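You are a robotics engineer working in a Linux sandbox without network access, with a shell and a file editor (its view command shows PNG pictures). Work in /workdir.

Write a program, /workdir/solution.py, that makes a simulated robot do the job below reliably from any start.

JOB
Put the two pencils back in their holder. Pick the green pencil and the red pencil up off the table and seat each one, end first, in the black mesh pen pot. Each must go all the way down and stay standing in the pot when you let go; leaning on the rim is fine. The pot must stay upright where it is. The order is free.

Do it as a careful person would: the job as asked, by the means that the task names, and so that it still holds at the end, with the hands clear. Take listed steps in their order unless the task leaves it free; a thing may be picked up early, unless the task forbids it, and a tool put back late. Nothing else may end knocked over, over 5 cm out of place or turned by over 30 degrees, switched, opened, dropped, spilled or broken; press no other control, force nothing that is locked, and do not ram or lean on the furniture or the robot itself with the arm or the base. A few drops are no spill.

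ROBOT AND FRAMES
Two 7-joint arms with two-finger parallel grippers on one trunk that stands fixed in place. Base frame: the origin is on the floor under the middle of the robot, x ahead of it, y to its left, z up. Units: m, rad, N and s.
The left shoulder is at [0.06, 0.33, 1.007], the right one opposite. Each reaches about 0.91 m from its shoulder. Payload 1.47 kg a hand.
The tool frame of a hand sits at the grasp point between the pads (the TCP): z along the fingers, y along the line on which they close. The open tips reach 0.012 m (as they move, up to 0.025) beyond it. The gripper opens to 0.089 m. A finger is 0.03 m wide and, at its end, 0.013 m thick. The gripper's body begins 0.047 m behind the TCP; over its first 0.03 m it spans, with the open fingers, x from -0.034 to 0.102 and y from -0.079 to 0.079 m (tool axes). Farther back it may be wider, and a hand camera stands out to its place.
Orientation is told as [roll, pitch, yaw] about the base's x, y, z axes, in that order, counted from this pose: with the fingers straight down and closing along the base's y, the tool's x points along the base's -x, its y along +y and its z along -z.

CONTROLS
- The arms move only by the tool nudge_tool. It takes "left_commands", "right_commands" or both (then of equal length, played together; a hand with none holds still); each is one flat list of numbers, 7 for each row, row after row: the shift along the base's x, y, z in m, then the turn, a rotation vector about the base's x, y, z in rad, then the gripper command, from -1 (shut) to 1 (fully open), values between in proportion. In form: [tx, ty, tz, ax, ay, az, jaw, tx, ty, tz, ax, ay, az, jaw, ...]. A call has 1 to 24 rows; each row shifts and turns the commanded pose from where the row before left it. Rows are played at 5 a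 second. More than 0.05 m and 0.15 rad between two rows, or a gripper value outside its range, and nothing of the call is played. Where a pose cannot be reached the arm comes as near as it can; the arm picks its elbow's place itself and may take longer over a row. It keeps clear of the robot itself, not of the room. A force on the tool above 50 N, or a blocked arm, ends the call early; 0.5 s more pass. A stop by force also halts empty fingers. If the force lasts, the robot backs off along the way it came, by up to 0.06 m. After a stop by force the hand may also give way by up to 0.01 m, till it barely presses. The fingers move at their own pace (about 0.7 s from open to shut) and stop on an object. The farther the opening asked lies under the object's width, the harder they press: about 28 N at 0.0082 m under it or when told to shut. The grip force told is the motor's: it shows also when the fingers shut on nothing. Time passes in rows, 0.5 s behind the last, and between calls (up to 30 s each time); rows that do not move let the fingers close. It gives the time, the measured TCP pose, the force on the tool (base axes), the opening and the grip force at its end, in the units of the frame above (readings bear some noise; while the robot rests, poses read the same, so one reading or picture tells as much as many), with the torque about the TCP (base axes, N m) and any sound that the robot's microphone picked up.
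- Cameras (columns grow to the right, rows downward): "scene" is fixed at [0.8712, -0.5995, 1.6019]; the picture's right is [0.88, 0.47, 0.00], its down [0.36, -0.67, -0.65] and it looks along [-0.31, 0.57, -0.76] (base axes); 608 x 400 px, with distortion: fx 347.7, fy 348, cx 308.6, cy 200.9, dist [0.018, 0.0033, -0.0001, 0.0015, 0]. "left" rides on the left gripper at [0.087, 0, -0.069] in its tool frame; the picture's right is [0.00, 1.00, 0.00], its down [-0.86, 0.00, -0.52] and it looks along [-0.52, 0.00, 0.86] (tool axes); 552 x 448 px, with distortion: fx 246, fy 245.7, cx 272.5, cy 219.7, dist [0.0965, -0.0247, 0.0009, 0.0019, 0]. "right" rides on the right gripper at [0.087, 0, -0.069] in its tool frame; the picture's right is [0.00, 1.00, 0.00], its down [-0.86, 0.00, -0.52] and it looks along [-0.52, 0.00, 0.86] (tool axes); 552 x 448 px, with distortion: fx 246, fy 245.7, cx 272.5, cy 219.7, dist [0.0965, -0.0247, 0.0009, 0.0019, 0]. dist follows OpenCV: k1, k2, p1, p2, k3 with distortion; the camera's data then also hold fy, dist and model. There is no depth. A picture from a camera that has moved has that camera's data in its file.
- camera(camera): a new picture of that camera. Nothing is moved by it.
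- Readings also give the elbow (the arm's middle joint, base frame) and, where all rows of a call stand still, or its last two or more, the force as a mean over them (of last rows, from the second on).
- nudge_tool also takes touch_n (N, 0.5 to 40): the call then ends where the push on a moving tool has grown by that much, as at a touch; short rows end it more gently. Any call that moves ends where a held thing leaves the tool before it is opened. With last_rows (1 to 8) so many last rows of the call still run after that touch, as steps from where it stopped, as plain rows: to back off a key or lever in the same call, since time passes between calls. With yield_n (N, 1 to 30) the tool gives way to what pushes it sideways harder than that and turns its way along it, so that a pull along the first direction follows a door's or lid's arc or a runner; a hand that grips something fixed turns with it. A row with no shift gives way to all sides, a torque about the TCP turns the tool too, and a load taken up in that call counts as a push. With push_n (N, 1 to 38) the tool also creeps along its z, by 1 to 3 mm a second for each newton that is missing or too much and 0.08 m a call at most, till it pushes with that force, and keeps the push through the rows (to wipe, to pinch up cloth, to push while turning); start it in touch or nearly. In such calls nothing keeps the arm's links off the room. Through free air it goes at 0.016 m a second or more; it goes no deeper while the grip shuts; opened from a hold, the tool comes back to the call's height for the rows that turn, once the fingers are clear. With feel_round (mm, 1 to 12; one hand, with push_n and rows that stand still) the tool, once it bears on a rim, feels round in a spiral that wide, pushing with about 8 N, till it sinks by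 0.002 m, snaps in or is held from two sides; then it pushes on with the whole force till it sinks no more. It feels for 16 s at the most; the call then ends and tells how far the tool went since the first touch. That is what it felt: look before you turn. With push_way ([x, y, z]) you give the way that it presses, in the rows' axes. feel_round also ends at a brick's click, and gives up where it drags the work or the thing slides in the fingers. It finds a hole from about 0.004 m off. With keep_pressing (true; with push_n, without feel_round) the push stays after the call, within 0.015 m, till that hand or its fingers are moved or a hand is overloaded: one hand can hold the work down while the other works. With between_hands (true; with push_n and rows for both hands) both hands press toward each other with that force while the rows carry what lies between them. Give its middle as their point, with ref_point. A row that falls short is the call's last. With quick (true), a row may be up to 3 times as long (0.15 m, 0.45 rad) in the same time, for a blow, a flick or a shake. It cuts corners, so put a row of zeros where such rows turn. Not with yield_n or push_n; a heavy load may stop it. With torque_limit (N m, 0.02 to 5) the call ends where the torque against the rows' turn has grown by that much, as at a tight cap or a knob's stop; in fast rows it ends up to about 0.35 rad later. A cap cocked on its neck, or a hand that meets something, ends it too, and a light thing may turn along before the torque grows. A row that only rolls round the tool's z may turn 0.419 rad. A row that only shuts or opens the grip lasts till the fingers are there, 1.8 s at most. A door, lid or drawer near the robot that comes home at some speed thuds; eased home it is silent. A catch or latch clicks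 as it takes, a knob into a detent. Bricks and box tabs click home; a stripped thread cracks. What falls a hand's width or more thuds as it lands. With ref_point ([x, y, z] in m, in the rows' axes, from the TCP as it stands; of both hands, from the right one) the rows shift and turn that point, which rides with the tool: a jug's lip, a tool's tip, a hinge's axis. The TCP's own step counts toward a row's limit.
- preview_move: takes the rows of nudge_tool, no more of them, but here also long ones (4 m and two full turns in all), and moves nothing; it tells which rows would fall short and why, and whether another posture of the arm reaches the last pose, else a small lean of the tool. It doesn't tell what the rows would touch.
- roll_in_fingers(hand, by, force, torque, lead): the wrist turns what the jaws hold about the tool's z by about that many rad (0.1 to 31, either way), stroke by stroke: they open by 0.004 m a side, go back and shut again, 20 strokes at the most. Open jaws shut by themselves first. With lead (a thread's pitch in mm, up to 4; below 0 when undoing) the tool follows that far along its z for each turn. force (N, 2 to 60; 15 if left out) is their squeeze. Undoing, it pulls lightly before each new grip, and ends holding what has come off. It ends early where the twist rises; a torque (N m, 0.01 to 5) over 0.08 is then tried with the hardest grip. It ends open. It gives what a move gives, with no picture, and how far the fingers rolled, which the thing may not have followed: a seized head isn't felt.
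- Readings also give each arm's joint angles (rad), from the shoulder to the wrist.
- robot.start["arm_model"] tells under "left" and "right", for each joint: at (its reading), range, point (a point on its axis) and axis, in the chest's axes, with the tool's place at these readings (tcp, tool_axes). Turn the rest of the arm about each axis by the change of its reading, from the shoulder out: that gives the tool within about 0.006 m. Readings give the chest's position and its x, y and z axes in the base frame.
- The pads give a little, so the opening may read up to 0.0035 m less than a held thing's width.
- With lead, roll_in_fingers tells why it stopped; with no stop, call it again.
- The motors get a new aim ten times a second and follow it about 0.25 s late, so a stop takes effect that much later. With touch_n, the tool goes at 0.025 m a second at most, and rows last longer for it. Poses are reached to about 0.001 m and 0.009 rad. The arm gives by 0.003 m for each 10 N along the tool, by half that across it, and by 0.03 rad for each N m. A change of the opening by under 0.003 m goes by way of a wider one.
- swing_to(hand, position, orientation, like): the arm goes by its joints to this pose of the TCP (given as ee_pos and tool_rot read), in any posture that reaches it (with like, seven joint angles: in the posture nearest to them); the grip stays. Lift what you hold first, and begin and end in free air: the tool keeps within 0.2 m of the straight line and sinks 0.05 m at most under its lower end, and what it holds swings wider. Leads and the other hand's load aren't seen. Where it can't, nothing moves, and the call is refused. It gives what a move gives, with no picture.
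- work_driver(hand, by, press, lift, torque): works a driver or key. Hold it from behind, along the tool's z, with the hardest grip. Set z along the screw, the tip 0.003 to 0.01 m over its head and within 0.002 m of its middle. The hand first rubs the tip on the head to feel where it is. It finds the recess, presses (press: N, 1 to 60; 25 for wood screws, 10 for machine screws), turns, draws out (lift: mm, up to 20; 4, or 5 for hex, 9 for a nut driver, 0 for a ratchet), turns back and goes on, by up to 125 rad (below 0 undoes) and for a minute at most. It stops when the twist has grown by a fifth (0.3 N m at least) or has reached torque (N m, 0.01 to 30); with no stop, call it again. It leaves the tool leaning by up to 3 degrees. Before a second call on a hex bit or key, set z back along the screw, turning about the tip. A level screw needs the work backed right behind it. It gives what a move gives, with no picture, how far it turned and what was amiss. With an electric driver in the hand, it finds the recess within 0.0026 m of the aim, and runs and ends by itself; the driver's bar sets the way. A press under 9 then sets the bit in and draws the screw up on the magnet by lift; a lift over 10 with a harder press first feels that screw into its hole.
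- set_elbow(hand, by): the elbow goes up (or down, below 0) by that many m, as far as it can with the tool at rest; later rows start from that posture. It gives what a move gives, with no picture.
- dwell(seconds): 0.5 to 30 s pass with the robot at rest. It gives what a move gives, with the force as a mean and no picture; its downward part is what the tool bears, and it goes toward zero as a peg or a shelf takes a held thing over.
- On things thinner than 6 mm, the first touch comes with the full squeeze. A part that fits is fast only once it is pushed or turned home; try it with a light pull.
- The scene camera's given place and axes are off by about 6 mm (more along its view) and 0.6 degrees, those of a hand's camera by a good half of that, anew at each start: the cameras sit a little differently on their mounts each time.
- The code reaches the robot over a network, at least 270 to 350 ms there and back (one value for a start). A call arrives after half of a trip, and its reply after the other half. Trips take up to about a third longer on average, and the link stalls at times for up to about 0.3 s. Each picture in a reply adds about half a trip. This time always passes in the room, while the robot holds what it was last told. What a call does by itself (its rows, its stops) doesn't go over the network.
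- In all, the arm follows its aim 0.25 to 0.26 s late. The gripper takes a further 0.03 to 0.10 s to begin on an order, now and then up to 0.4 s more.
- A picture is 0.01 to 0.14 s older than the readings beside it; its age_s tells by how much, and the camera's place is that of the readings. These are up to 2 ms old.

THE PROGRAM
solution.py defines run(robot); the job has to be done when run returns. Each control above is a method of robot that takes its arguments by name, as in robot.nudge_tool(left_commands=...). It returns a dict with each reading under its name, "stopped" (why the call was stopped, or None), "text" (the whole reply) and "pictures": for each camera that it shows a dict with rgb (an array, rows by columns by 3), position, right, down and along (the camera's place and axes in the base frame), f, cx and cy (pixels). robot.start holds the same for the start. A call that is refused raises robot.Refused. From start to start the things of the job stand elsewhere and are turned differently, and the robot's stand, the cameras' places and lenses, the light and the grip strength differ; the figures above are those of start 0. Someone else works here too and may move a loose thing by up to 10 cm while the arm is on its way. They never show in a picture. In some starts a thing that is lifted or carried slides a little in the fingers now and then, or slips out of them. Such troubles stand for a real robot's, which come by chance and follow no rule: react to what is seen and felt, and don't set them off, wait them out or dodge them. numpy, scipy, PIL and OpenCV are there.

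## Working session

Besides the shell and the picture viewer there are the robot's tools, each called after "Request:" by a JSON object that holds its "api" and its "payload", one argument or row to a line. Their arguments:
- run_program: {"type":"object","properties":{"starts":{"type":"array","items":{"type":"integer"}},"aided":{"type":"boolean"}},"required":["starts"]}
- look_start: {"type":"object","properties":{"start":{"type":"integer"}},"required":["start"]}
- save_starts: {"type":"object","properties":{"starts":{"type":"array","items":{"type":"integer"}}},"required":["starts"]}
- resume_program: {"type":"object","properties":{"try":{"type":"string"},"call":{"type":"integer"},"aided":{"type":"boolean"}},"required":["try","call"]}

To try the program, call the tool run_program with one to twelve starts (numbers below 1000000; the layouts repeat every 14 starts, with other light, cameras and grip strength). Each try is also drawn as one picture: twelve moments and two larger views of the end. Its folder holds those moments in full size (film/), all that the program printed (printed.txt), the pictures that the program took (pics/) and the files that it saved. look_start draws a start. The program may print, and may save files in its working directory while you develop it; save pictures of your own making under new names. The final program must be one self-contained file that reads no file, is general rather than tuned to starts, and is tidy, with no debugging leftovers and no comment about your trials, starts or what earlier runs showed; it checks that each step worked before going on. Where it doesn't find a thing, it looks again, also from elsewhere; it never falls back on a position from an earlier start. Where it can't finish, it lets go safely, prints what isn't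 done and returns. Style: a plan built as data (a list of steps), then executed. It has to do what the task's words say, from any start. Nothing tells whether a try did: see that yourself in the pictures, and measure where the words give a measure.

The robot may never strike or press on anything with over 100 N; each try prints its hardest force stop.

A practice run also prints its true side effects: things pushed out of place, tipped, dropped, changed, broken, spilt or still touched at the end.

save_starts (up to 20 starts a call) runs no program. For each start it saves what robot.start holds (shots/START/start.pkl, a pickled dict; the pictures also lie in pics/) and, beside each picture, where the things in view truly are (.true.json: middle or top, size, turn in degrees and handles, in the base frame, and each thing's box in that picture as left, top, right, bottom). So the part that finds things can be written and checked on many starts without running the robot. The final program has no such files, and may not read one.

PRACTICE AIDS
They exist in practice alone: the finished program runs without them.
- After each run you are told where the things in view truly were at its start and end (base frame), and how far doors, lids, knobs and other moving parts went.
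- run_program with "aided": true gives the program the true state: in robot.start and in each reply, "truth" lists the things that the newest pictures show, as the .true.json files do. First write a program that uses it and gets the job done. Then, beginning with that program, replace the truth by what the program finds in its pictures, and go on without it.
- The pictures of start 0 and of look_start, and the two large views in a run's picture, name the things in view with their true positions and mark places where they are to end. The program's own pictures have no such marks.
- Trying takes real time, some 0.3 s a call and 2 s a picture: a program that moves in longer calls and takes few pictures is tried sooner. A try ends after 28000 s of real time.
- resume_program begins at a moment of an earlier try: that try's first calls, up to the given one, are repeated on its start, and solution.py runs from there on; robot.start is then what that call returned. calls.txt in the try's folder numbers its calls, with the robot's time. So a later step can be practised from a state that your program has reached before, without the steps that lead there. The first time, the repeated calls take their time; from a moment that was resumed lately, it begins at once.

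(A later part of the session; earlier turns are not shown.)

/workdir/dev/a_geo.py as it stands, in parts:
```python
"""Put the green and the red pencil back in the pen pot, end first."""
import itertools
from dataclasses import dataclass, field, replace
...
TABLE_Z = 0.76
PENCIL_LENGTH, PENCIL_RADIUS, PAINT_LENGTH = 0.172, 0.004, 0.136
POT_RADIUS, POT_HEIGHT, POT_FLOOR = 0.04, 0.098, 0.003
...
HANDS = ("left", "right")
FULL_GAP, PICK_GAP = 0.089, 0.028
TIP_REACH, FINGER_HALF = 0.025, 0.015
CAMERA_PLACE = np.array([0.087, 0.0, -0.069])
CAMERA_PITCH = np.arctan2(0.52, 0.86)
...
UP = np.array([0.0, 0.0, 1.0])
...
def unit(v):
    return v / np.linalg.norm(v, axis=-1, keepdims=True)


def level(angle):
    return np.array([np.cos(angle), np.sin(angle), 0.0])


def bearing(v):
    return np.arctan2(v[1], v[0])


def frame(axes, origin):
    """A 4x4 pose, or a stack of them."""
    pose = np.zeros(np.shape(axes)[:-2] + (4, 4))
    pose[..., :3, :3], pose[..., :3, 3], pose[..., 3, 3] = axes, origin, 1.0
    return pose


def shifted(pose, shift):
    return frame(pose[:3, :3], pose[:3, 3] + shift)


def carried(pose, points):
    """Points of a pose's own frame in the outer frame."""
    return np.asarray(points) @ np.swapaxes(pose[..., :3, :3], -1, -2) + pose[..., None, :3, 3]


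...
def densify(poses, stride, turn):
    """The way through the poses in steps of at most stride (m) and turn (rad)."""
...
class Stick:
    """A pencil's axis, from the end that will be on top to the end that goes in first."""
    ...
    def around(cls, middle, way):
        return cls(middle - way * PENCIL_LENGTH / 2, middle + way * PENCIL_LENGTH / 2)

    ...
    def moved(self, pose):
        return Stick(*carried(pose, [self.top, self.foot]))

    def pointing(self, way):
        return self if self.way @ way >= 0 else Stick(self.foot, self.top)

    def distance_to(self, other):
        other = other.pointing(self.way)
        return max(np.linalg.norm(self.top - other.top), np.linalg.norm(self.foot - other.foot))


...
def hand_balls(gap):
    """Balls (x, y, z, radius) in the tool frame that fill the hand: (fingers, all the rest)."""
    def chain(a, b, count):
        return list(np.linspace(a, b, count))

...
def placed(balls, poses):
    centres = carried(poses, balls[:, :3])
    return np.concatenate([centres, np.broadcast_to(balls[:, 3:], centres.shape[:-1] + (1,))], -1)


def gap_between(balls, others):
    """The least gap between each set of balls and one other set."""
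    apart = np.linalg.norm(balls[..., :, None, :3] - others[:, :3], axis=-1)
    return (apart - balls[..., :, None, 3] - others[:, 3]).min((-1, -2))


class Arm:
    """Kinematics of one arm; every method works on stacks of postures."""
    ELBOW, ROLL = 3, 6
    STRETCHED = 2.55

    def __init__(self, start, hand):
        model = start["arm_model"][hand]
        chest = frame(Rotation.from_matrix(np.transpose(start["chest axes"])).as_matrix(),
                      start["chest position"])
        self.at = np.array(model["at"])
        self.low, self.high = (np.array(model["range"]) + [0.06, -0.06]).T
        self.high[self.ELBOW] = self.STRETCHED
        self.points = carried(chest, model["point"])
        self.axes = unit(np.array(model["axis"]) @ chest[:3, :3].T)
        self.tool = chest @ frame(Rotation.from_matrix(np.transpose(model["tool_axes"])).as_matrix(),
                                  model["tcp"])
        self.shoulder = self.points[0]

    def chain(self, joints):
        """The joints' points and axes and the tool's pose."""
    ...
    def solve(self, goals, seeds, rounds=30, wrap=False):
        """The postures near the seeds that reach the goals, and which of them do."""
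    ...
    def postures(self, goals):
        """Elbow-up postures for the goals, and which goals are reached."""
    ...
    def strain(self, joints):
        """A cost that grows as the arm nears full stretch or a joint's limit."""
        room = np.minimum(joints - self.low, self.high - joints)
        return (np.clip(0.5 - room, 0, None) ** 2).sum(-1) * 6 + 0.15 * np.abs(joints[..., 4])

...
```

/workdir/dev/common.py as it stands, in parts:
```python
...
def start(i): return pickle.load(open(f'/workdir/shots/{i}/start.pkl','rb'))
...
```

```bash
cd /workdir/dev; sed -i 's/STRETCHED = 2.55/STRETCHED = 0.58/; s/self.high\[self.ELBOW\] = self.STRETCHED/self.low[self.ELBOW] = self.STRETCHED/' a_geo.py
cat > b_plan.py <<'EOF'


# ---------------------------------------------------------------- planning

@dataclass
class World:
    """What is known of the table: the pot's base, and the pencils lying on it or standing in the pot."""
    table: float = TABLE_Z
    pot: np.ndarray = None
    lying: dict = field(default_factory=dict)
    standing: dict = field(default_factory=dict)

    @property
    def rim(self):
        return self.table + POT_HEIGHT

    @property
    def skyline(self):
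        """The height above which nothing stands."""
        return max([self.rim] + [stick.top[2] for stick in self.standing.values()])

    def pot_gap(self, balls):
        out = np.linalg.norm(balls[..., :2] - self.pot[:2], axis=-1) - POT_RADIUS
        over = balls[..., 2] - self.rim
        outside = np.hypot(np.maximum(out, 0), np.maximum(over, 0))
        return (outside + np.minimum(np.maximum(out, over), 0) - balls[..., 3]).min(-1)

    def clearance(self, balls):
        """How far the balls of an arm stay from the table, the pot and what stands in it."""
        body = balls[..., len(hand_balls(0)[0]):, :]
        gaps = [self.pot_gap(balls), (body[..., 2] - body[..., 3]).min(-1) - self.table]
        gaps += [gap_between(balls, stick_balls(stick)) + 0.008 for stick in self.standing.values()]
        return np.min(gaps, 0)


@dataclass
class Grasp:
    """How a hand takes a lying pencil."""
    way: np.ndarray     # toward the end that goes in first
    tilt: float         # of the fingers, along the pencil toward that end
    flip: int           # 1: the camera is on that end's side; -1: on the other
    back: float         # from the top end to the pads

    def pose(self, stick):
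        stick = stick.pointing(self.way)
        along = stick.way * np.sin(self.tilt) - UP * np.cos(self.tilt)
        edge = stick.way * np.cos(self.tilt) + UP * np.sin(self.tilt)
        lead = min(FINGER_HALF, 0.003 / max(np.tan(2 * self.tilt), 0.01))
        corner = stick.top + (self.back - lead) * stick.way - PENCIL_RADIUS * UP
        axes = np.column_stack([self.flip * edge, np.cross(along, self.flip * edge), along])
        return frame(axes, corner + FINGER_HALF * edge - TIP_REACH * along)

    def held(self, stick):
        """The pencil in the tool frame."""
        return stick.pointing(self.way).moved(np.linalg.inv(self.pose(stick)))


@dataclass
class Seat:
    """How a held pencil is stood in the pot: it leans away from the hand."""
    heading: float
    lean: float
    aside: float = 0.0

    def pose(self, held, world):
        ahead, left = level(self.heading), level(self.heading + np.pi / 2)
        way = -UP * np.cos(self.lean) - ahead * np.sin(self.lean)
        front = unit(UP - held.way * held.way[2])
        in_tool = np.column_stack([held.way, front, np.cross(held.way, front)])
        in_base = np.column_stack([way, np.cross(way, left), -left])
        axes = in_base @ in_tool.T
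        foot = world.pot + POT_FLOOR * UP + self.aside * left - ahead * np.tan(self.lean) * POT_HEIGHT / 2
        return frame(axes, foot - axes @ held.foot)

    def hover(self, held, world):
        return shifted(self.pose(held, world), (world.skyline + 0.022 - world.table) * UP)

    def retreat(self, pose):
        """The way out of the pot's reach once the fingers are open."""
        back = shifted(pose, -0.06 * level(self.heading) + 0.02 * UP)
        return [back, shifted(back, -0.03 * level(self.heading) + 0.1 * UP)]


@dataclass
class Route:
    """One pencil's whole trip, tried on the arm's model."""
    hand: str
    grasp: Grasp
    seat: Seat
    entry: np.ndarray = None    # the posture high above the pencil in which the trip begins
    swept: np.ndarray = None    # balls that the arm passes through
    seated: np.ndarray = None   # balls that it fills at the pot


MARGIN = 0.008


def stick_balls(stick):
    return np.column_stack([stick.points(16), np.full(16, PENCIL_RADIUS)])


def above(arm, pose, height):
    """A pose higher up, drawn toward the shoulder as the arm's reach asks."""
    inward = unit((arm.shoulder - pose[:3, 3]) * [1, 1, 0])
    return shifted(pose, height * UP + 1.1 * height ** 2 * inward)


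def follow(arm, joints, poses):
    """The postures along a way, or None if the arm cannot follow it."""
    trail = []
    for pose in poses:
        found, reached = arm.solve(pose[None], joints[None], rounds=6)
        if not reached[0] or np.abs(found[0] - joints).max() > 0.6:
            return None
        joints = found[0]
        trail.append(joints)
    return np.array(trail)


def carry_way(arm, joints, goal_joints, held, world):
    """Poses and postures that take the held pencil from one posture to the other, or None.

    The hand turns as it would if the joints moved evenly. The pencil's middle goes straight, and
    the pencil rises early enough to pass over the pot.
    """
    shares = np.linspace(0, 1, max(4, int(np.abs(goal_joints - joints).max() / 0.1)))[:, None]
    seeds = joints + shares * (goal_joints - joints)
    poses = arm.chain(seeds)[2]
    points = carried(poses, held.points())
    middles, lowest = points.mean(1), points[..., 2].min(1)
    shift = middles[0] + shares * (middles[-1] - middles[0]) - middles
    shift[:, 2] = 0
    away = np.linalg.norm((points + shift[:, None] - world.pot)[..., :2], axis=-1).min(1)
    share = np.maximum(np.clip((0.2 - away) / 0.1, 0, 1), shares[:, 0] ** 2)
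    share = np.minimum(np.maximum.accumulate(share), 4 * shares[:, 0])
    shift[:, 2] = lowest[0] + share * (lowest[-1] - lowest[0]) - lowest
    poses[:, :3, 3] += shift
    trail, reached = arm.solve(poses, seeds, rounds=15)
    if not reached.all() or np.abs(np.diff(trail, axis=0)).max() > 0.4:
        return None
    pencil = placed(stick_balls(held), poses)
    if min(world.clearance(arm.balls(trail, 0.008)).min(), world.pot_gap(pencil[1:]).min()) < MARGIN:
        return None
    return poses, trail


def seat_options(arm, held, world):
    """The reachable ways to seat a held pencil: (cost, seat, posture at the hover)."""
    facing = bearing(world.pot - arm.shoulder)
    places = itertools.product((0.1, 0.2), (-0.017, 0.0, 0.017)) if world.standing else [(0.25, 0.0)]
    seats = [Seat(facing + turn, lean, aside) for lean, aside in places for turn in np.arange(-4, 5) * 0.22]
    poses = np.array([seat.pose(held, world) for seat in seats])
    joints, reached = arm.postures(poses)
    hovers, hover_reached = arm.solve(np.array([seat.hover(held, world) for seat in seats]), joints, 15)
    clear = world.clearance(arm.balls(joints, PICK_GAP))
    costs = arm.strain(joints) + arm.strain(hovers) + 40 * np.clip(0.02 - clear, 0, None)
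    for index, seat in enumerate(seats):
        costs[index] += 0.4 * abs(seat.heading - facing) + 8 * abs(seat.aside)
        shaft = held.moved(poses[index]).points(16)
        for other in world.standing.values():
            apart = np.linalg.norm(shaft[6:, None, :2] - other.points(32)[:, :2], axis=-1).min()
            costs[index] += 200 * max(0.014 - apart, 0)
    usable = reached & hover_reached & (clear > MARGIN)
    return [(costs[i], seats[i], hovers[i]) for i in np.flatnonzero(usable)]


def grasp_options(arm, stick, world, others):
    """The reachable grasps of a lying pencil: (cost, grasp, posture)."""
    grasps = [Grasp(sign * stick.way, tilt, flip, back) for sign, tilt, flip, back in
              itertools.product((1, -1), (0.0, 0.2, 0.35, 0.5, 0.65), (-1, 1), (0.027, 0.04))]
    poses = np.array([grasp.pose(stick) for grasp in grasps])
    joints, reached = arm.postures(poses)
    balls = arm.balls(joints, PICK_GAP)
    clear = world.clearance(balls)
    for other in others:
        clear = np.minimum(clear, gap_between(balls, stick_balls(other)) + MARGIN)
    costs = arm.strain(joints) + 40 * np.clip(0.025 - clear, 0, None)
    costs += [2.5 * grasp.tilt ** 2 + 0.2 * (grasp.flip > 0) + 20 * (0.04 - grasp.back) for grasp in grasps]
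    return [(costs[i], grasps[i], joints[i]) for i in np.flatnonzero(reached & (clear > MARGIN))]


def try_route(arm, route, stick, world, joints, hover_joints):
    """The route with its postures filled in, or None if any part is out of reach or too tight."""
    pose, held = route.grasp.pose(stick), route.grasp.held(stick)
    lift = follow(arm, joints, [above(arm, pose, height) for height in (0.02, LIFT_HEIGHT)])
    if lift is None:
        return None
    carry = carry_way(arm, lift[-1], hover_joints, held, world)
    if carry is None:
        return None
    rise = follow(arm, lift[-1], [above(arm, pose, height) for height in (LOOK_HEIGHT, 0.18, ENTRY_HEIGHT)])
    seated = route.seat.pose(held, world)
    sink = follow(arm, carry[1][-1], densify([carry[0][-1], seated], 0.04, 0.2))
    out = None if sink is None else follow(arm, sink[-1], densify([seated] + route.seat.retreat(seated), 0.04, 0.2))
    if rise is None or out is None:
        return None
    swept = arm.balls(np.vstack([joints, lift, rise, sink, out]), PICK_GAP)
    if world.clearance(swept).min() < MARGIN:
        return None
    swept = np.concatenate([swept, arm.balls(carry[1][::2], PICK_GAP)])
    return replace(route, entry=rise[-1], swept=swept[:, ::2].reshape(-1, 4),
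                   seated=arm.balls(sink[[0, -1]], PICK_GAP).reshape(-1, 4))


LIFT_HEIGHT, LOOK_HEIGHT, ENTRY_HEIGHT = 0.045, 0.11, 0.25


def routes(arms, colour, world, bias):
    """Workable routes for a lying pencil, the best first; bias(hand, grasp) adds to a route's cost."""
    stick = world.lying[colour]
    others = [other for name, other in world.lying.items() if name != colour]
    ranked = []
    for hand, arm in arms.items():
        seats = {}
        for cost, grasp, joints in grasp_options(arm, stick, world, others):
            key = grasp.tilt, grasp.flip, grasp.back
            if key not in seats:
                seats[key] = seat_options(arm, grasp.held(stick), world)
            cost += bias(hand, grasp)
            pairs = [(cost + seat_cost + 0.12 * np.abs(hover - joints).sum(), Route(hand, grasp, seat), joints, hover)
                     for seat_cost, seat, hover in seats[key]]
            ranked += sorted(pairs, key=lambda pair: pair[0])[:3]
    for cost, route, joints, hover in sorted(ranked, key=lambda pair: pair[0]):
        route = try_route(arms[route.hand], route, stick, world, joints, hover)
        if route:
            route.cost = cost
            yield route


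def watch_options(arm, world, route):
    """Poses and postures from which the idle hand sees the pot and the pencil over it, the best first."""
    aim = world.pot + 0.13 * UP
    poses, costs = [], []
    for heading, distance, dip, flip in itertools.product(
            bearing(aim - arm.shoulder) + np.arange(-5, 6) * 0.26, (0.36, 0.44, 0.54), (0.45, 0.65), (-1, 1)):
        sight = level(heading) * np.cos(dip) - UP * np.sin(dip)
        side = flip * level(heading + np.pi / 2)
        along = sight * np.cos(CAMERA_PITCH) + np.cross(side, sight) * np.sin(CAMERA_PITCH)
        axes = np.column_stack([np.cross(side, along), side, along])
        eye = aim - distance * sight
        poses.append(frame(axes, eye - axes @ CAMERA_PLACE))
        targets = world.pot + np.outer([0.0, 0.05, 0.1, 0.15], UP)
        rays = np.linspace(eye, targets, 14).reshape(-1, 3)
        hidden = max(0.02 - gap_between(np.column_stack([rays, np.zeros(len(rays))]), route.seated), 0)
        edge_on = abs(np.cos(heading - route.seat.heading))
        costs.append(5 * distance + 60 * hidden + 2 * edge_on ** 2 + 8 * max(edge_on - 0.7, 0) + dip)
    poses = np.array(poses)
    joints, reached = arm.postures(poses)
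    balls = arm.balls(joints, FULL_GAP)
    costs = np.array(costs) + arm.strain(joints)
    for index in np.argsort(costs):
        if reached[index] and world.clearance(balls[index]) > 0.06 and gap_between(balls[index], route.swept) > 0.05:
            yield poses[index], joints[index], costs[index]
EOF
cat > t_plan.py <<'EOF'
from common import *
exec(open('a_geo.py').read()+open('b_plan.py').read())
import time
def world_of(i):
    T=json.load(open(f'/workdir/shots/{i}/pics/000_scene.true.json'))['things']
    P=[o for o in T if o['name']=='pencil']; pot=[o for o in T if o['name']=='pen pot'][0]
    w=World(pot=np.array(pot['centre'][:2]+[0.76]))
    for c,o in zip(('green','red'),P): w.lying[c]=Stick.around(np.array(o['centre']),level(np.radians(o['yaw'])))
    return w
if __name__=='__main__':
  for i in range(14):
    s=start(i); arms={h:Arm(s,h) for h in HANDS}; w=world_of(i)
    for c in ('green','red'):
        t=time.time(); r=next(routes(arms,c,w,lambda h,g:0),None); t=time.time()-t
        if r is None: print(i,c,'NONE',t); continue
        t2=time.time(); wo=next(watch_options(arms[HANDS[r.hand=='left']],w,r),None); t2=time.time()-t2
        print(i,c,r.hand,'cost %.2f'%r.cost,'tilt',r.grasp.tilt,'flip',r.grasp.flip,'back',r.grasp.back,'head %.2f'%r.seat.heading,r.seat.lean,r.seat.aside,'t %.1f %.1f'%(t,t2),r.entry.round(1), None if wo is None else (wo[0][:3,3].round(2),wo[1].round(1),round(wo[2],2)))
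        a=level(r.seat.heading); foot=w.pot-0.025*a+0.003*UP; rim=w.pot+0.034*a+0.098*UP
        w.standing[c]=Stick(foot+0.172*unit(rim-foot),foot); del w.lying[c]
EOF
python3 t_plan.py
```

```text
0 green left cost 1.11 tilt 0.2 flip -1 back 0.027 head -0.41 0.25 0.0 t 1.3 0.1 [0.1 0.2 0.1 1.6 0.1 1.1 2.7] (array([ 0.65, -0.12,  1.08]), array([0.1, 0.4, 0.1, 1.3, 0.3, 1.3, 2. ]), np.float64(3.75))
0 red right cost 1.57 tilt 0.2 flip -1 back 0.04 head -0.33 0.1 0.017 t 2.7 0.2 [-0.   0.5  0.1  1.2  0.1  1.3  2.5] (array([0.66, 0.34, 1.07]), array([-0.4,  0.4,  0.2,  1.3,  0.5,  1.5,  1.5]), np.float64(4.13))
1 green left cost 0.46 tilt 0.0 flip -1 back 0.04 head -0.22 0.25 0.0 t 2.6 0.1 [ 0.2 -0.2  0.   2.  -0.   1.3 -1.6] (array([ 0.62, -0.01,  1.04]), array([0.2, 0.3, 0.2, 1.7, 0.5, 0.8, 2.1]), np.float64(3.29))
1 red right cost 1.17 tilt 0.0 flip -1 back 0.04 head 0.02 0.2 0.017 t 4.4 0.1 [0.2 0.4 0.  1.3 0.  1.4 0.3] (array([0.69, 0.4 , 1.04]), array([-0.5,  0.7,  0.3,  0.9,  0.4,  1.6,  1.4]), np.float64(3.72))
2 green left cost 2.25 tilt 0.5 flip 1 back 0.04 head -0.69 0.25 0.0 t 0.4 0.2 [ 0.5  0.6 -0.2  1.2 -0.2  1.   0.7] (array([ 0.57, -0.16,  1.04]), array([-0. , -0.1,  0.2,  2.1,  0.6,  0.8,  1.9]), np.float64(3.64))
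2 red right cost 2.21 tilt 0.35 flip 1 back 0.027 head -0.36 0.1 0.017 t 2.2 0.2 [ 0.3  0.5 -0.2  1.2 -0.2  1.2  1.1] (array([0.66, 0.23, 1.04]), array([-0.2,  0.4,  0.3,  1.4,  0.5,  1.3,  1.5]), np.float64(3.98))
3 green NONE 1.1156229972839355
3 red right cost 1.44 tilt 0.0 flip 1 back 0.04 head 0.33 0.25 0.0 t 0.5 0.2 [-0.1  0.6 -0.   1.   0.   1.5  1.4] (array([ 0.71, -0.05,  1.04]), array([0.3, 0.7, 0.2, 1. , 0.3, 1. , 2.3]), np.float64(3.25))
4 green left cost 0.60 tilt 0.0 flip -1 back 0.04 head -0.53 0.25 0.0 t 2.3 0.1 [ 0.2  0.2 -0.   1.6 -0.   1.3 -1.6] (array([ 0.52, -0.19,  1.04]), array([-0. , -0.2,  0.2,  2.2,  0.7,  0.9,  1.9]), np.float64(3.3))
4 red right cost 1.37 tilt 0.0 flip -1 back 0.04 head -0.36 0.2 0.017 t 2.7 0.1 [-0.   0.2  0.   1.5  0.   1.4  1.6] (array([0.69, 0.2 , 1.04]), array([-0.1,  0.8,  0.3,  0.8,  0.4,  1.7,  1.4]), np.float64(3.93))
5 green right cost 1.79 tilt 0.35 flip -1 back 0.027 head 0.43 0.25 0.0 t 1.0 0.2 [ 0.7  0.3 -0.1  1.6 -0.2  1.  -2.5] (array([0.68, 0.17, 1.04]), array([-0.1,  0.6,  0.3,  1.2,  0.4,  1.4,  1.6]), np.float64(3.85))
5 red right cost 0.70 tilt 0.0 flip -1 back 0.04 head 0.43 0.2 0.017 t 4.8 0.1 [ 0.4  0.1 -0.   1.8 -0.   1.3  1.9] (array([0.58, 0.14, 1.04]), array([ 0. , -0. ,  0.2,  2. ,  0.6,  0.8,  2. ]), np.float64(3.57))
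6 green NONE 0.8514862060546875
6 red right cost 0.48 tilt 0.0 flip -1 back 0.04 head 0.21 0.25 0.0 t 1.2 0.2 [ 0.1  0.3  0.   1.5 -0.   1.4 -1.4] (array([0.76, 0.08, 0.97]), array([-0.5,  1.3,  1.1,  1.3,  0.8,  0.9, -2.1]), np.float64(3.34))
7 green left cost 2.31 tilt 0.5 flip -1 back 0.027 head -0.58 0.25 0.0 t 0.7 0.2 [ 0.5  0.7 -0.3  1.  -0.3  1.3 -1.8] (array([ 0.65, -0.29,  1.04]), array([-0.3,  0.4,  0.2,  1.5,  0.5,  1.3,  1.5]), np.float64(3.94))
7 red right cost 2.13 tilt 0.2 flip 1 back 0.027 head -0.49 0.2 0.017 t 2.3 0.1 [ 0.2  0.5 -0.1  1.1 -0.1  1.3  1. ] (array([0.69, 0.14, 1.04]), array([-0.1,  0.6,  0.3,  1.1,  0.4,  1.4,  1.6]), np.float64(4.03))
8 green left cost 0.77 tilt 0.0 flip -1 back 0.04 head -0.27 0.25 0.0 t 1.3 0.1 [ 0.1 -0.  -0.   1.9 -0.   1.3  2.7] (array([ 0.73, -0.08,  1.04]), array([0.1, 0.7, 0.3, 1. , 0.4, 1.2, 1.9]), np.float64(3.33))
8 red right cost 1.22 tilt 0.0 flip -1 back 0.04 head -0.09 0.2 -0.017 t 2.7 0.2 [-0.1  0.1  0.   1.7 -0.   1.3  2.4] (array([0.73, 0.34, 1.04]), array([-0.4,  0.7,  0.3,  1. ,  0.4,  1.4,  1.6]), np.float64(3.77))
9 green left cost 0.48 tilt 0.0 flip -1 back 0.04 head -0.51 0.25 0.0 t 2.2 0.1 [ 0.3  0.1 -0.   1.8  0.   1.3 -1.4] (array([ 0.56, -0.2 ,  1.04]), array([-0.1, -0.1,  0.2,  2.1,  0.6,  0.8,  1.9]), np.float64(3.28))
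9 red right cost 1.30 tilt 0.0 flip -1 back 0.04 head -0.41 0.2 0.017 t 2.5 0.1 [-0.2  0.4 -0.   1.4  0.   1.4  1.8] (array([0.67, 0.27, 1.07]), array([-0.3,  0.5,  0.3,  1.1,  0.4,  1.5,  1.5]), np.float64(4.29))
10 green NONE 1.214017629623413
10 red right cost 0.55 tilt 0.0 flip -1 back 0.04 head 0.21 0.25 0.0 t 2.1 0.2 [ 0.1  0.4  0.   1.3 -0.   1.4  2.3] (array([0.8 , 0.08, 0.97]), array([-0.4,  1.4,  1.1,  1. ,  0.8,  0.9, -2. ]), np.float64(3.33))
11 green left cost 1.11 tilt 0.0 flip 1 back 0.04 head -0.87 0.25 0.0 t 2.7 0.2 [ 0.4  0.3  0.   1.5  0.   1.4 -0.1] (array([ 0.5 , -0.26,  1.04]), array([-0. , -0.4,  0.1,  2.5,  0.5,  0.6,  2.4]), np.float64(3.3))
11 red left cost 0.69 tilt 0.0 flip -1 back 0.04 head -0.65 0.1 -0.017 t 5.6 0.2 [ 0.8  0.6  0.   1.1  0.   1.5 -1.3] (array([ 0.58, -0.33,  1.04]), array([-0.4,  0. ,  0.2,  2. ,  0.6,  1.1,  1.6]), np.float64(3.55))
12 green left cost 0.60 tilt 0.0 flip -1 back 0.04 head -0.43 0.25 0.0 t 1.5 0.2 [ 0.2  0.2  0.   1.6 -0.   1.4  2.5] (array([ 0.64, -0.17,  1.04]), array([-0. ,  0.1,  0.2,  1.8,  0.5,  0.8,  2. ]), np.float64(3.32))
12 red right cost 1.59 tilt 0.0 flip -1 back 0.04 head -0.21 0.2 0.017 t 3.4 0.1 [-0.   0.6 -0.   1.1 -0.   1.5 -2.3] (array([0.74, 0.26, 0.97]), array([-0.7,  1.2,  0.9,  1.1,  0.8,  1.4, -2. ]), np.float64(3.95))
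13 green left cost 0.80 tilt 0.0 flip -1 back 0.04 head -0.90 0.25 0.0 t 1.9 0.2 [ 0.3  0.4 -0.   1.3  0.   1.4 -0.9] (array([ 0.58, -0.36,  1.04]), array([-0.4, -0.1,  0.2,  2.1,  0.6,  0.8,  1.9]), np.float64(3.31))
13 red right cost 1.24 tilt 0.0 flip -1 back 0.04 head -0.72 0.2 0.017 t 3.8 0.2 [ 0.   0.1  0.   1.7 -0.   1.3  1.6] (array([0.71, 0.09, 1.  ]), array([-0.7,  1.1,  1.1,  1.5,  1. ,  1. , -2.1]), np.float64(6.0))
```

```bash
cd /workdir/dev; cat > c_see.py <<'EOF'


# ---------------------------------------------------------------- seeing

CELL = 0.002
TABLE_MIDDLE, TABLE_SPAN = np.array([0.72, 0.0]), (0.36, 0.78)
TABLE_AXES = np.eye(3)[:2]


def disc(diameter):
    size = int(diameter / CELL) | 1
    return cv2.getStructuringElement(cv2.MORPH_ELLIPSE, (size, size))


def sheet(middle, axes, span):
    """A grid of points on a plane."""
    a, b = (np.arange(-int(half / CELL), int(half / CELL) + 1) * CELL for half in span)
    return middle + a[:, None, None] * axes[0] + b[None, :, None] * axes[1]


class View:
    """One picture, as maps of brightness and tint that can be read at points in the room."""

    def __init__(self, picture):
        self.picture = picture
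        self.eye = np.array(picture["position"])
        self.axes = np.array([picture["right"], picture["down"], picture["along"]])
        logs = np.log(cv2.GaussianBlur(picture["rgb"].astype(np.float32), (0, 0), 0.6) + 10)
        light, warm, yellow = logs.mean(2), logs[..., 0] - logs[..., 1], logs[..., 1] - logs[..., 2]
        bright = light > np.median(light)
        grey = bright & (warm + yellow < np.median((warm + yellow)[bright]))
        warm, yellow = warm - np.median(warm[grey]), yellow - np.median(yellow[grey])
        self.maps = {"light": light - np.median(light[grey]), "warm": warm, "yellow": yellow,
                     "green": np.maximum(0.06 - warm + np.minimum(yellow, 0), 0),
                     "red": 0.6 * np.maximum(0.06 + warm - np.maximum(yellow, 0), 0)}

    def pixels(self, points):
        """Columns, rows, and which of the points are in the picture."""
        x, y, depth = np.moveaxis((points - self.eye) @ self.axes.T, -1, 0)
        x, y = x / np.maximum(depth, 1e-3), y / np.maximum(depth, 1e-3)
        k1, k2, p1, p2, k3 = self.picture.get("dist", np.zeros(5))
        r2 = x * x + y * y
        bend = 1 + r2 * (k1 + r2 * (k2 + r2 * k3))
        u = self.picture["f"] * (x * bend + 2 * p1 * x * y + p2 * (r2 + 2 * x * x)) + self.picture["cx"]
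        v = (self.picture.get("fy", self.picture["f"]) * (y * bend + p1 * (r2 + 2 * y * y) + 2 * p2 * x * y)
             + self.picture["cy"])
        rows, columns = self.maps["light"].shape
        inside = (depth > 0.02) & (r2 < 2.2) & (u >= 0) & (u <= columns - 1) & (v >= 0) & (v <= rows - 1)
        return np.where(inside, u, -9).astype(np.float32), np.where(inside, v, -9).astype(np.float32), inside

    def read(self, points, *names):
        """The named maps at a 2-d array of points; NaN outside the picture."""
        u, v, inside = self.pixels(points)
        return [np.where(inside, cv2.remap(self.maps[name], u, v, cv2.INTER_LINEAR, borderMode=cv2.BORDER_REPLICATE),
                         np.float32(np.nan)) for name in names]


def stripe_kernel(angle):
    """Rewards paint on a pencil's barrel; punishes paint beside it and beyond its ends."""
    half = int(0.125 / CELL)
    a, b = np.mgrid[-half:half + 1, -half:half + 1] * CELL
    along, across = np.abs(a * np.cos(angle) + b * np.sin(angle)), np.abs(b * np.cos(angle) - a * np.sin(angle))
    line = np.clip((0.0035 - across) / CELL, 0, 1)
    barrel = line * (along < PAINT_LENGTH / 2)
    beyond = line * (along > 0.098) * (along < 0.123)
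    beside = 1.0 * (np.abs(across - 0.013) < 0.003) * (along < PAINT_LENGTH / 2)
    return (barrel / barrel.sum() - 0.5 * beyond / beyond.sum() - beside / beside.sum()).astype(np.float32)


def find_stripe(view, colour, middle, axes, span, angles):
    """The most pencil-like stripe of a colour on a plane: (score from 0 to 1, stick)."""
    grid = sheet(middle, axes, span)
    tint = np.nan_to_num(view.read(grid, colour)[0])
    paint = np.clip((cv2.morphologyEx(tint, cv2.MORPH_TOPHAT, disc(0.026)) - 0.04) / 0.14, 0, 1)
    best = (-1.0, None, None)
    for angle in angles:
        scores = cv2.filter2D(paint, -1, stripe_kernel(angle), borderType=cv2.BORDER_CONSTANT)
        place = np.unravel_index(scores.argmax(), scores.shape)
        best = max(best, (float(scores[place]), place, angle), key=lambda entry: entry[0])
    score, place, angle = best
    way = np.cos(angle) * axes[0] + np.sin(angle) * axes[1]
    return score, refine_stripe(view, colour, Stick.around(grid[place], way), np.cross(*axes))


def refine_stripe(view, colour, stick, normal):
    """Centres a stick on the paint, then slides it to where the paint ends; hidden parts do not count."""
    for _ in range(2):
        side = np.cross(normal, stick.way)
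        grid = sheet(stick.middle, (stick.way, side), (0.16, 0.0161))
        along, across = (grid[:, 0] - stick.middle) @ stick.way, (grid[0] - stick.middle) @ side
        tint, light = view.read(grid, colour, "light")
        flanks = np.maximum(tint[:, :2].mean(1), tint[:, -2:].mean(1))
        paint = np.nan_to_num(np.clip(tint - flanks[:, None] - 0.03, 0, None))
        strength = paint.sum(1)
        barrel = np.abs(along) < PAINT_LENGTH / 2
        usual = np.percentile(strength[barrel], 75) + 1e-6
        painted = np.clip(strength / usual, 0, 1)
        rows = barrel & (painted > 0.4)
        if rows.sum() < 12:
            return stick
        centres = (paint @ across)[rows] / strength[rows]
        weights = np.ones(len(centres))
        for _ in range(4):
            slope, offset = np.polyfit(along[rows], centres, 1, w=weights)
            weights = 1 / np.hypot(1, (centres - offset - slope * along[rows]) / 0.0007)
        middle = np.abs(across) < 0.005
        beside = np.maximum(light[:, :2].mean(1), light[:, -2:].mean(1))
        glare = light[:, middle].max(1) > beside + 0.15
        bare = (light[:, middle].mean(1) > np.nanmedian(beside[rows]) - 0.45) & ~glare
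        votes = np.where(bare, 2 * painted - 1, painted)
        fit = np.convolve(votes, np.ones(int(PAINT_LENGTH / CELL) | 1), "same")
        slide = along[fit >= fit.max() - 0.5].mean()
        stick = Stick.around(stick.middle + slide * stick.way + (offset + slope * slide) * side,
                             unit(stick.way + slope * side))
    return stick


def find_lying(view, colour, height, near=None, reach=0.22):
    """A pencil that lies flat at a height, anywhere or within reach of a point: (score, stick)."""
    middle, span = (TABLE_MIDDLE, TABLE_SPAN) if near is None else (near[:2], (reach, reach))
    return find_stripe(view, colour, np.append(middle, height + PENCIL_RADIUS), TABLE_AXES, span,
                       np.arange(48) * np.pi / 48)


def find_pot(view, table, near=None, reach=0.14):
    """The pot, by its dark rim above its dark base: (score from 0 to 1, middle of its base)."""
    middle, span = (TABLE_MIDDLE, TABLE_SPAN) if near is None else (near[:2], (reach, reach))
    pad = int(0.05 / CELL)
    grid = sheet(np.append(middle, table), TABLE_AXES, np.add(span, pad * CELL))
    rim, = view.read(grid + (POT_HEIGHT - 0.0015) * UP, "light")
    base, = view.read(grid + 0.002 * UP, "light")
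    rows, columns = rim.shape[0] - 2 * pad, rim.shape[1] - 2 * pad

    def ring(image, radius, angle):
        i, j = pad + np.rint(radius * level(angle)[:2] / CELL).astype(int)
        return image[i:i + rows, j:j + columns]

    angles = np.arange(32) * np.pi / 16
    rim_score, base_score = np.zeros((2, rows, columns), np.float32)
    for angle in angles:
        beside = np.minimum(ring(rim, 0.046, angle), ring(rim, 0.031, angle))
        rim_score += np.nan_to_num(np.tanh((beside - ring(rim, 0.0385, angle)) / 0.25))
        base_score += np.nan_to_num(np.tanh((ring(base, 0.047, angle) - ring(base, 0.037, angle)) / 0.35))
    scores = cv2.GaussianBlur(np.sqrt(np.maximum(rim_score, 0) * np.maximum(base_score, 0)), (0, 0), 0.8)
    place = np.unravel_index(scores.argmax(), scores.shape)
    return float(scores[place]) / len(angles), grid[pad + place[0], pad + place[1]]
EOF
cat > t_see.py <<'EOF'
from common import *
exec(open('a_geo.py').read()+open('b_plan.py').read()+open('c_see.py').read())
import time,sys,os
def world_of(i):
    T=json.load(open(f'/workdir/shots/{i%14}/pics/000_scene.true.json'))['things']
    P=[o for o in T if o['name']=='pencil']; pot=[o for o in T if o['name']=='pen pot'][0]
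    w=World(pot=np.array(pot['centre'][:2]+[0.76]))
    for c,o in zip(('green','red'),P): w.lying[c]=Stick.around(np.array(o['centre']),level(np.radians(o['yaw'])))
    return w
if __name__=='__main__':
  for i in range(int(sys.argv[1]),int(sys.argv[2])):
    s=start(i); w=world_of(i); line='%2d '%i; t=time.time()
    for cam in ('scene','left','right'):
        v=View(s['pictures'][cam]); line+=' |'+cam[0]
        for c in ('green','red'):
            sc,st=find_lying(v,c,0.76); e=st.distance_to(w.lying[c])*1000
            line+=' %s %.2f %4.0f%s'%(c[0],sc,e,'!' if e>35 else ' ')
        sc,p=find_pot(v,0.76); e=np.linalg.norm(p-w.pot)*1000
        line+=' P %.2f %4.0f%s'%(sc,e,'!' if e>35 else ' ')
    print(line,'%.1f'%(time.time()-t),flush=True)
EOF
python3 t_see.py 0 20
```

```text
 0  |s g 0.74   22  r 0.99   17  P 0.44   19  |l g 0.68    6  r 0.52    5  P 0.57    5  |r g 0.90   10  r 0.99    6  P 0.25   11  10.5
 1  |s g 0.94   15  r 0.72  646! P 0.61   11  |l g 0.93    4  r 0.98    8  P 0.63    5  |r g 0.88    5  r 0.94   12  P 0.34    5  10.8
 2  |s g 0.96   15  r 0.24  752! P 0.70   10  |l g 0.94   12  r 0.24  745! P 0.10  408! |r g 0.08  377! r 0.96   11  P 0.57    0  11.3
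 3  |s g 0.97    5  r 0.99    4  P 0.69    4  |l g 0.96    6  r 0.09  737! P 0.09  191! |r g 0.97   16  r 0.99   13  P 0.62   16  9.4
 4  |s g 0.97   14  r 0.95   13  P 0.57    9  |l g 0.96    5  r 0.99    3  P 0.68    1  |r g 0.90    4  r 0.85   14  P 0.51   10  10.3
 5  |s g 0.94   16  r 0.90   13  P 0.72   22  |l g 0.96    5  r 1.00   10  P 0.52    2  |r g 0.92    9  r 0.94   11  P 0.57    9  9.3
 6  |s g 0.97   13  r 0.97    7  P 0.45    8  |l g 0.86    4  r 0.98   14  P 0.11  194! |r g 0.45    7  r 0.98    2  P 0.66    3  9.4
 7  |s g 0.97   15  r 0.99   14  P 0.18    8  |l g 0.97   12  r 0.13  610! P 0.07  333! |r g 0.13  581! r 0.40    9  P 0.73   11  9.2
 8  |s g 0.98   14  r 0.92   15  P 0.40    7  |l g 0.99    5  r 0.31   19  P 0.72    0  |r g 0.98    9  r 0.96   10  P 0.10  397! 8.1
 9  |s g 0.95   13  r 0.90   32  P 0.65   22  |l g 0.98   11  r 0.13  823! P 0.10  295! |r g 0.98    9  r 0.98   11  P 0.73    6  9.3
10  |s g 0.98   15  r 0.89    7  P 0.60   12  |l g 0.71   10  r 0.64    5  P 0.20    6  |r g 0.83   10  r 0.99    7  P 0.60    5  11.0
11  |s g 0.96   15  r 0.97    8  P 0.32    7  |l g 0.91    7  r 1.00    4  P 0.16    8  |r g 0.22   10  r 0.98    4  P 0.71   11  10.0
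12  |s g 0.91   10  r 0.99   15  P 0.60   16  |l g 0.77    5  r 0.95   11  P 0.74    6  |r g 0.98    6  r 0.37   21  P 0.34    4  8.4
13  |s g 0.97   28  r 0.62   34  P 0.56   21  |l g 0.98    6  r 1.00   10  P 0.07   38! |r g 0.97   12  r 0.99    8  P 0.55   12  8.3
14  |s g 0.96   11  r 0.93   10  P 0.55    7  |l g 0.76    5  r 0.54    4  P 0.69    6  |r g 0.43    8  r 0.88    5  P 0.46    8  9.5
15  |s g 0.94   16  r 0.96   18  P 0.60   10  |l g 0.93    6  r 0.99    8  P 0.73    5  |r g 0.96    7  r 0.94    5  P 0.09  252! 8.8
16  |s g 0.87   10  r 0.99   15  P 0.52   16  |l g 0.65   19  r 0.90   12  P 0.76    6  |r g 0.17  399! r 1.00   20  P 0.45    8  8.1
17  |s g 0.90   19  r 0.99   11  P 0.69   16  |l g 0.89   11  r 0.69    7  P 0.09  846! |r g 0.37    3  r 0.99    5  P 0.73    4  8.8
18  |s g 0.81   13  r 0.98   16  P 0.27    7  |l g 0.82    6  r 0.05  594! P 0.10  706! |r g 0.90    8  r 0.96   11  P 0.29   11  9.3
19  |s g 0.95   13  r 0.99   10  P 0.56    7  |l g 0.89    5  r 0.99   12  P 0.64    4  |r g 0.90    6  r 1.00    7  P 0.72    5  10.0
```

Request:
{"api": "save_starts", "payload": {
  "starts": [20,21,22,23,24,25,26,27,28,29,30,31,32,33,34,35,36,37,38,39]
}}

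```text
shots/20: start.pkl, pics/000_scene.true.json, pics/000_right.true.json, pics/000_left.true.json
shots/21: start.pkl, pics/000_scene.true.json, pics/000_right.true.json, pics/000_left.true.json
shots/22: start.pkl, pics/000_scene.true.json, pics/000_right.true.json, pics/000_left.true.json
shots/23: start.pkl, pics/000_scene.true.json, pics/000_right.true.json, pics/000_left.true.json
shots/24: start.pkl, pics/000_scene.true.json, pics/000_right.true.json, pics/000_left.true.json
shots/25: start.pkl, pics/000_scene.true.json, pics/000_right.true.json, pics/000_left.true.json
shots/26: start.pkl, pics/000_scene.true.json, pics/000_right.true.json, pics/000_left.true.json
shots/27: start.pkl, pics/000_scene.true.json, pics/000_right.true.json, pics/000_left.true.json
shots/28: start.pkl, pics/000_scene.true.json, pics/000_right.true.json, pics/000_left.true.json
shots/29: start.pkl, pics/000_scene.true.json, pics/000_right.true.json, pics/000_left.true.json
shots/30: start.pkl, pics/000_scene.true.json, pics/000_right.true.json, pics/000_left.true.json
shots/31: start.pkl, pics/000_scene.true.json, pics/000_right.true.json, pics/000_left.true.json
shots/32: start.pkl, pics/000_scene.true.json, pics/000_right.true.json, pics/000_left.true.json
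shots/33: start.pkl, pics/000_scene.true.json, pics/000_right.true.json, pics/000_left.true.json
shots/34: start.pkl, pics/000_scene.true.json, pics/000_right.true.json, pics/000_left.true.json
shots/35: start.pkl, pics/000_scene.true.json, pics/000_right.true.json, pics/000_left.true.json
shots/36: start.pkl, pics/000_scene.true.json, pics/000_right.true.json, pics/000_left.true.json
shots/37: start.pkl, pics/000_scene.true.json, pics/000_right.true.json, pics/000_left.true.json
shots/38: start.pkl, pics/000_scene.true.json, pics/000_right.true.json, pics/000_left.true.json
shots/39: start.pkl, pics/000_scene.true.json, pics/000_right.true.json, pics/000_left.true.json
```

```bash
cd /workdir/dev; python3 - <<'EOF'
s=open('c_see.py').read()
a=s.index('def stripe_kernel'); b=s.index('def refine_stripe')
s=s[:a]+'''@functools.cache
def stripe_kernel(angle):
    """Rewards paint on a pencil's barrel; punishes paint beside it and beyond its ends."""
    half = int(0.125 / (2 * CELL))
    a, b = np.mgrid[-half:half + 1, -half:half + 1] * 2 * CELL
    along, across = np.abs(a * np.cos(angle) + b * np.sin(angle)), np.abs(b * np.cos(angle) - a * np.sin(angle))
    line = np.clip(1.2 - across / (2 * CELL), 0, 1)
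    barrel = line * (along < PAINT_LENGTH / 2)
    beyond = line * (along > 0.098) * (along < 0.123)
    beside = 1.0 * (np.abs(across - 0.014) < 0.003) * (along < PAINT_LENGTH / 2)
    return (barrel / barrel.sum() - 0.5 * beyond / beyond.sum() - beside / beside.sum()).astype(np.float32)


def find_stripe(view, colour, middle, axes, span):
    """The most pencil-like stripe of a colour on a plane: (score from 0 to 1, stick)."""
    grid = sheet(middle, axes, span)
    tint = np.nan_to_num(view.read(grid, colour)[0], nan=9.0)
    paint = np.clip((cv2.morphologyEx(tint, cv2.MORPH_TOPHAT, disc(0.026)) - 0.04) / 0.14, 0, 1) * (tint < 9)
    paint = cv2.blur(paint, (2, 2))[::2, ::2].copy()
    angles = np.arange(48) * np.pi / 48
    scores = np.array([cv2.filter2D(paint, -1, stripe_kernel(angle), borderType=cv2.BORDER_CONSTANT)
                       for angle in angles])
    turn, row, column = np.unravel_index(scores.argmax(), scores.shape)
    stick = Stick.around(grid[2 * row, 2 * column], level(angles[turn])[:2] @ axes)
    return float(scores.max()), refine_stripe(view, colour, stick, np.cross(*axes))


'''+s[b:]
s=s.replace('''TABLE_AXES, span,
                       np.arange(48) * np.pi / 48)''','TABLE_AXES, span)')
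open('c_see.py','w').write(s)
s=open('a_geo.py').read().replace('import itertools','import functools\nimport itertools')
open('a_geo.py','w').write(s)
EOF
python3 t_see.py 1 3; python3 t_see.py 20 40
```

```text
 1  |s g 0.87   15  r 0.67  650! P 0.61   11  |l g 0.85    3  r 0.95    7  P 0.63    5  |r g 0.79    5  r 0.85   13  P 0.34    5  4.7
 2  |s g 0.90   15  r 0.23  749! P 0.70   10  |l g 0.90   12  r 0.24  746! P 0.10  408! |r g 0.08  388! r 0.91   12  P 0.57    0  4.0
20  |s g 0.91   27  r 0.46   39! P 0.66   30  |l g 0.78   24  r 0.29  718! P 0.06  411! |r g 0.69    6  r 0.92    5  P 0.60    7  4.3
21  |s g 0.65   14  r 0.94   15  P 0.52   10  |l g 0.34    8  r 0.32  681! P 0.12  394! |r g 0.10  272! r 0.54    3  P 0.71    5  4.4
22  |s g 0.87   10  r 0.97    2  P 0.60   10  |l g 0.87    7  r 0.88   25  P 0.68   11  |r g 0.97    7  r 0.96    6  P 0.09  282! 4.8
23  |s g 0.43   22  r 0.96   15  P 0.55   18  |l g 0.89    7  r 0.95    8  P 0.64    6  |r g 0.93    2  r 0.55   16  P 0.61    2  4.7
24  |s g 0.91    9  r 0.96    3  P 0.61    8  |l g 0.98    9  r 0.06  465! P 0.07  878! |r g 0.07  476! r 0.92   10  P 0.62    5  4.6
25  |s g 0.91   10  r 0.94    4  P 0.48    3  |l g 0.70    9  r 0.89    8  P 0.09  230! |r g 0.51    5  r 0.92    7  P 0.69    7  4.6
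26  |s g 0.85   20  r 0.37   22  P 0.61   16  |l g 0.83    5  r 0.33  757! P 0.09  765! |r g 0.79    6  r 0.22   23  P 0.47   12  4.6
27  |s g 0.67    5  r 0.91    6  P 0.65    5  |l g 0.88   12  r 0.93   14  P 0.29    5  |r g 0.65    9  r 0.78    6  P 0.58   12  4.5
28  |s g 0.92   19  r 0.86   22  P 0.63   15  |l g 0.82   14  r 0.20  631! P 0.09  592! |r g 0.35   11  r 0.89    2  P 0.60   10  4.6
29  |s g 0.67   11  r 0.98   13  P 0.61   12  |l g 0.91    8  r 0.98    7  P 0.76    7  |r g 0.85   12  r 0.91    3  P 0.22   14  4.1
30  |s g 0.74   21  r 0.55   23  P 0.56   23  |l g 0.82    5  r 0.11  764! P 0.71   11  |r g 0.13  416! r 0.90    6  P 0.45    6  4.3
31  |s g 0.94    9  r 0.76    3  P 0.71    0  |l g 0.94   12  r 0.94    3  P 0.09  815! |r g 0.99    3  r 0.98    8  P 0.70    8  4.3
32  |s g 0.91    6  r 0.98   12  P 0.47   10  |l g 0.90   12  r 0.83   14  P 0.38   14  |r g 0.43   12  r 0.97    6  P 0.50    5  4.4
33  |s g 0.84   27  r 0.84   27  P 0.70   32  |l g 0.84    3  r 0.98    7  P 0.53    2  |r g 0.88    5  r 0.98    7  P 0.77    5  4.6
34  |s g 0.95    9  r 0.94   10  P 0.63    6  |l g 0.79    5  r 0.94    2  P 0.17    5  |r g 0.46    9  r 0.97    9  P 0.63    4  4.4
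35  |s g 0.93   16  r 0.95    6  P 0.52   13  |l g 0.90    8  r 0.04  445! P 0.05  340! |r g 0.67   10  r 0.13    7  P 0.54    3  5.4
36  |s g 0.48   14  r 0.95   14  P 0.62   16  |l g 0.85   11  r 0.90   11  P 0.68    7  |r g 0.95   10  r 0.41    6  P 0.11  370! 4.3
37  |s g 0.88    2  r 0.32   22  P 0.77   12  |l g 0.91    3  r 0.95    6  P 0.64    3  |r g 0.89   11  r 0.76    4  P 0.17   12  4.5
38  |s g 0.86    5  r 0.91   14  P 0.32    9  |l g 0.82    7  r 0.63   10  P 0.25   11  |r g 0.65   10  r 0.93    8  P 0.61   10  4.1
39  |s g 0.93    5  r 0.84   11  P 0.57   13  |l g 0.88    9  r 0.92    5  P 0.08  252! |r g 0.17  462! r 0.91    7  P 0.67    7  3.3
```

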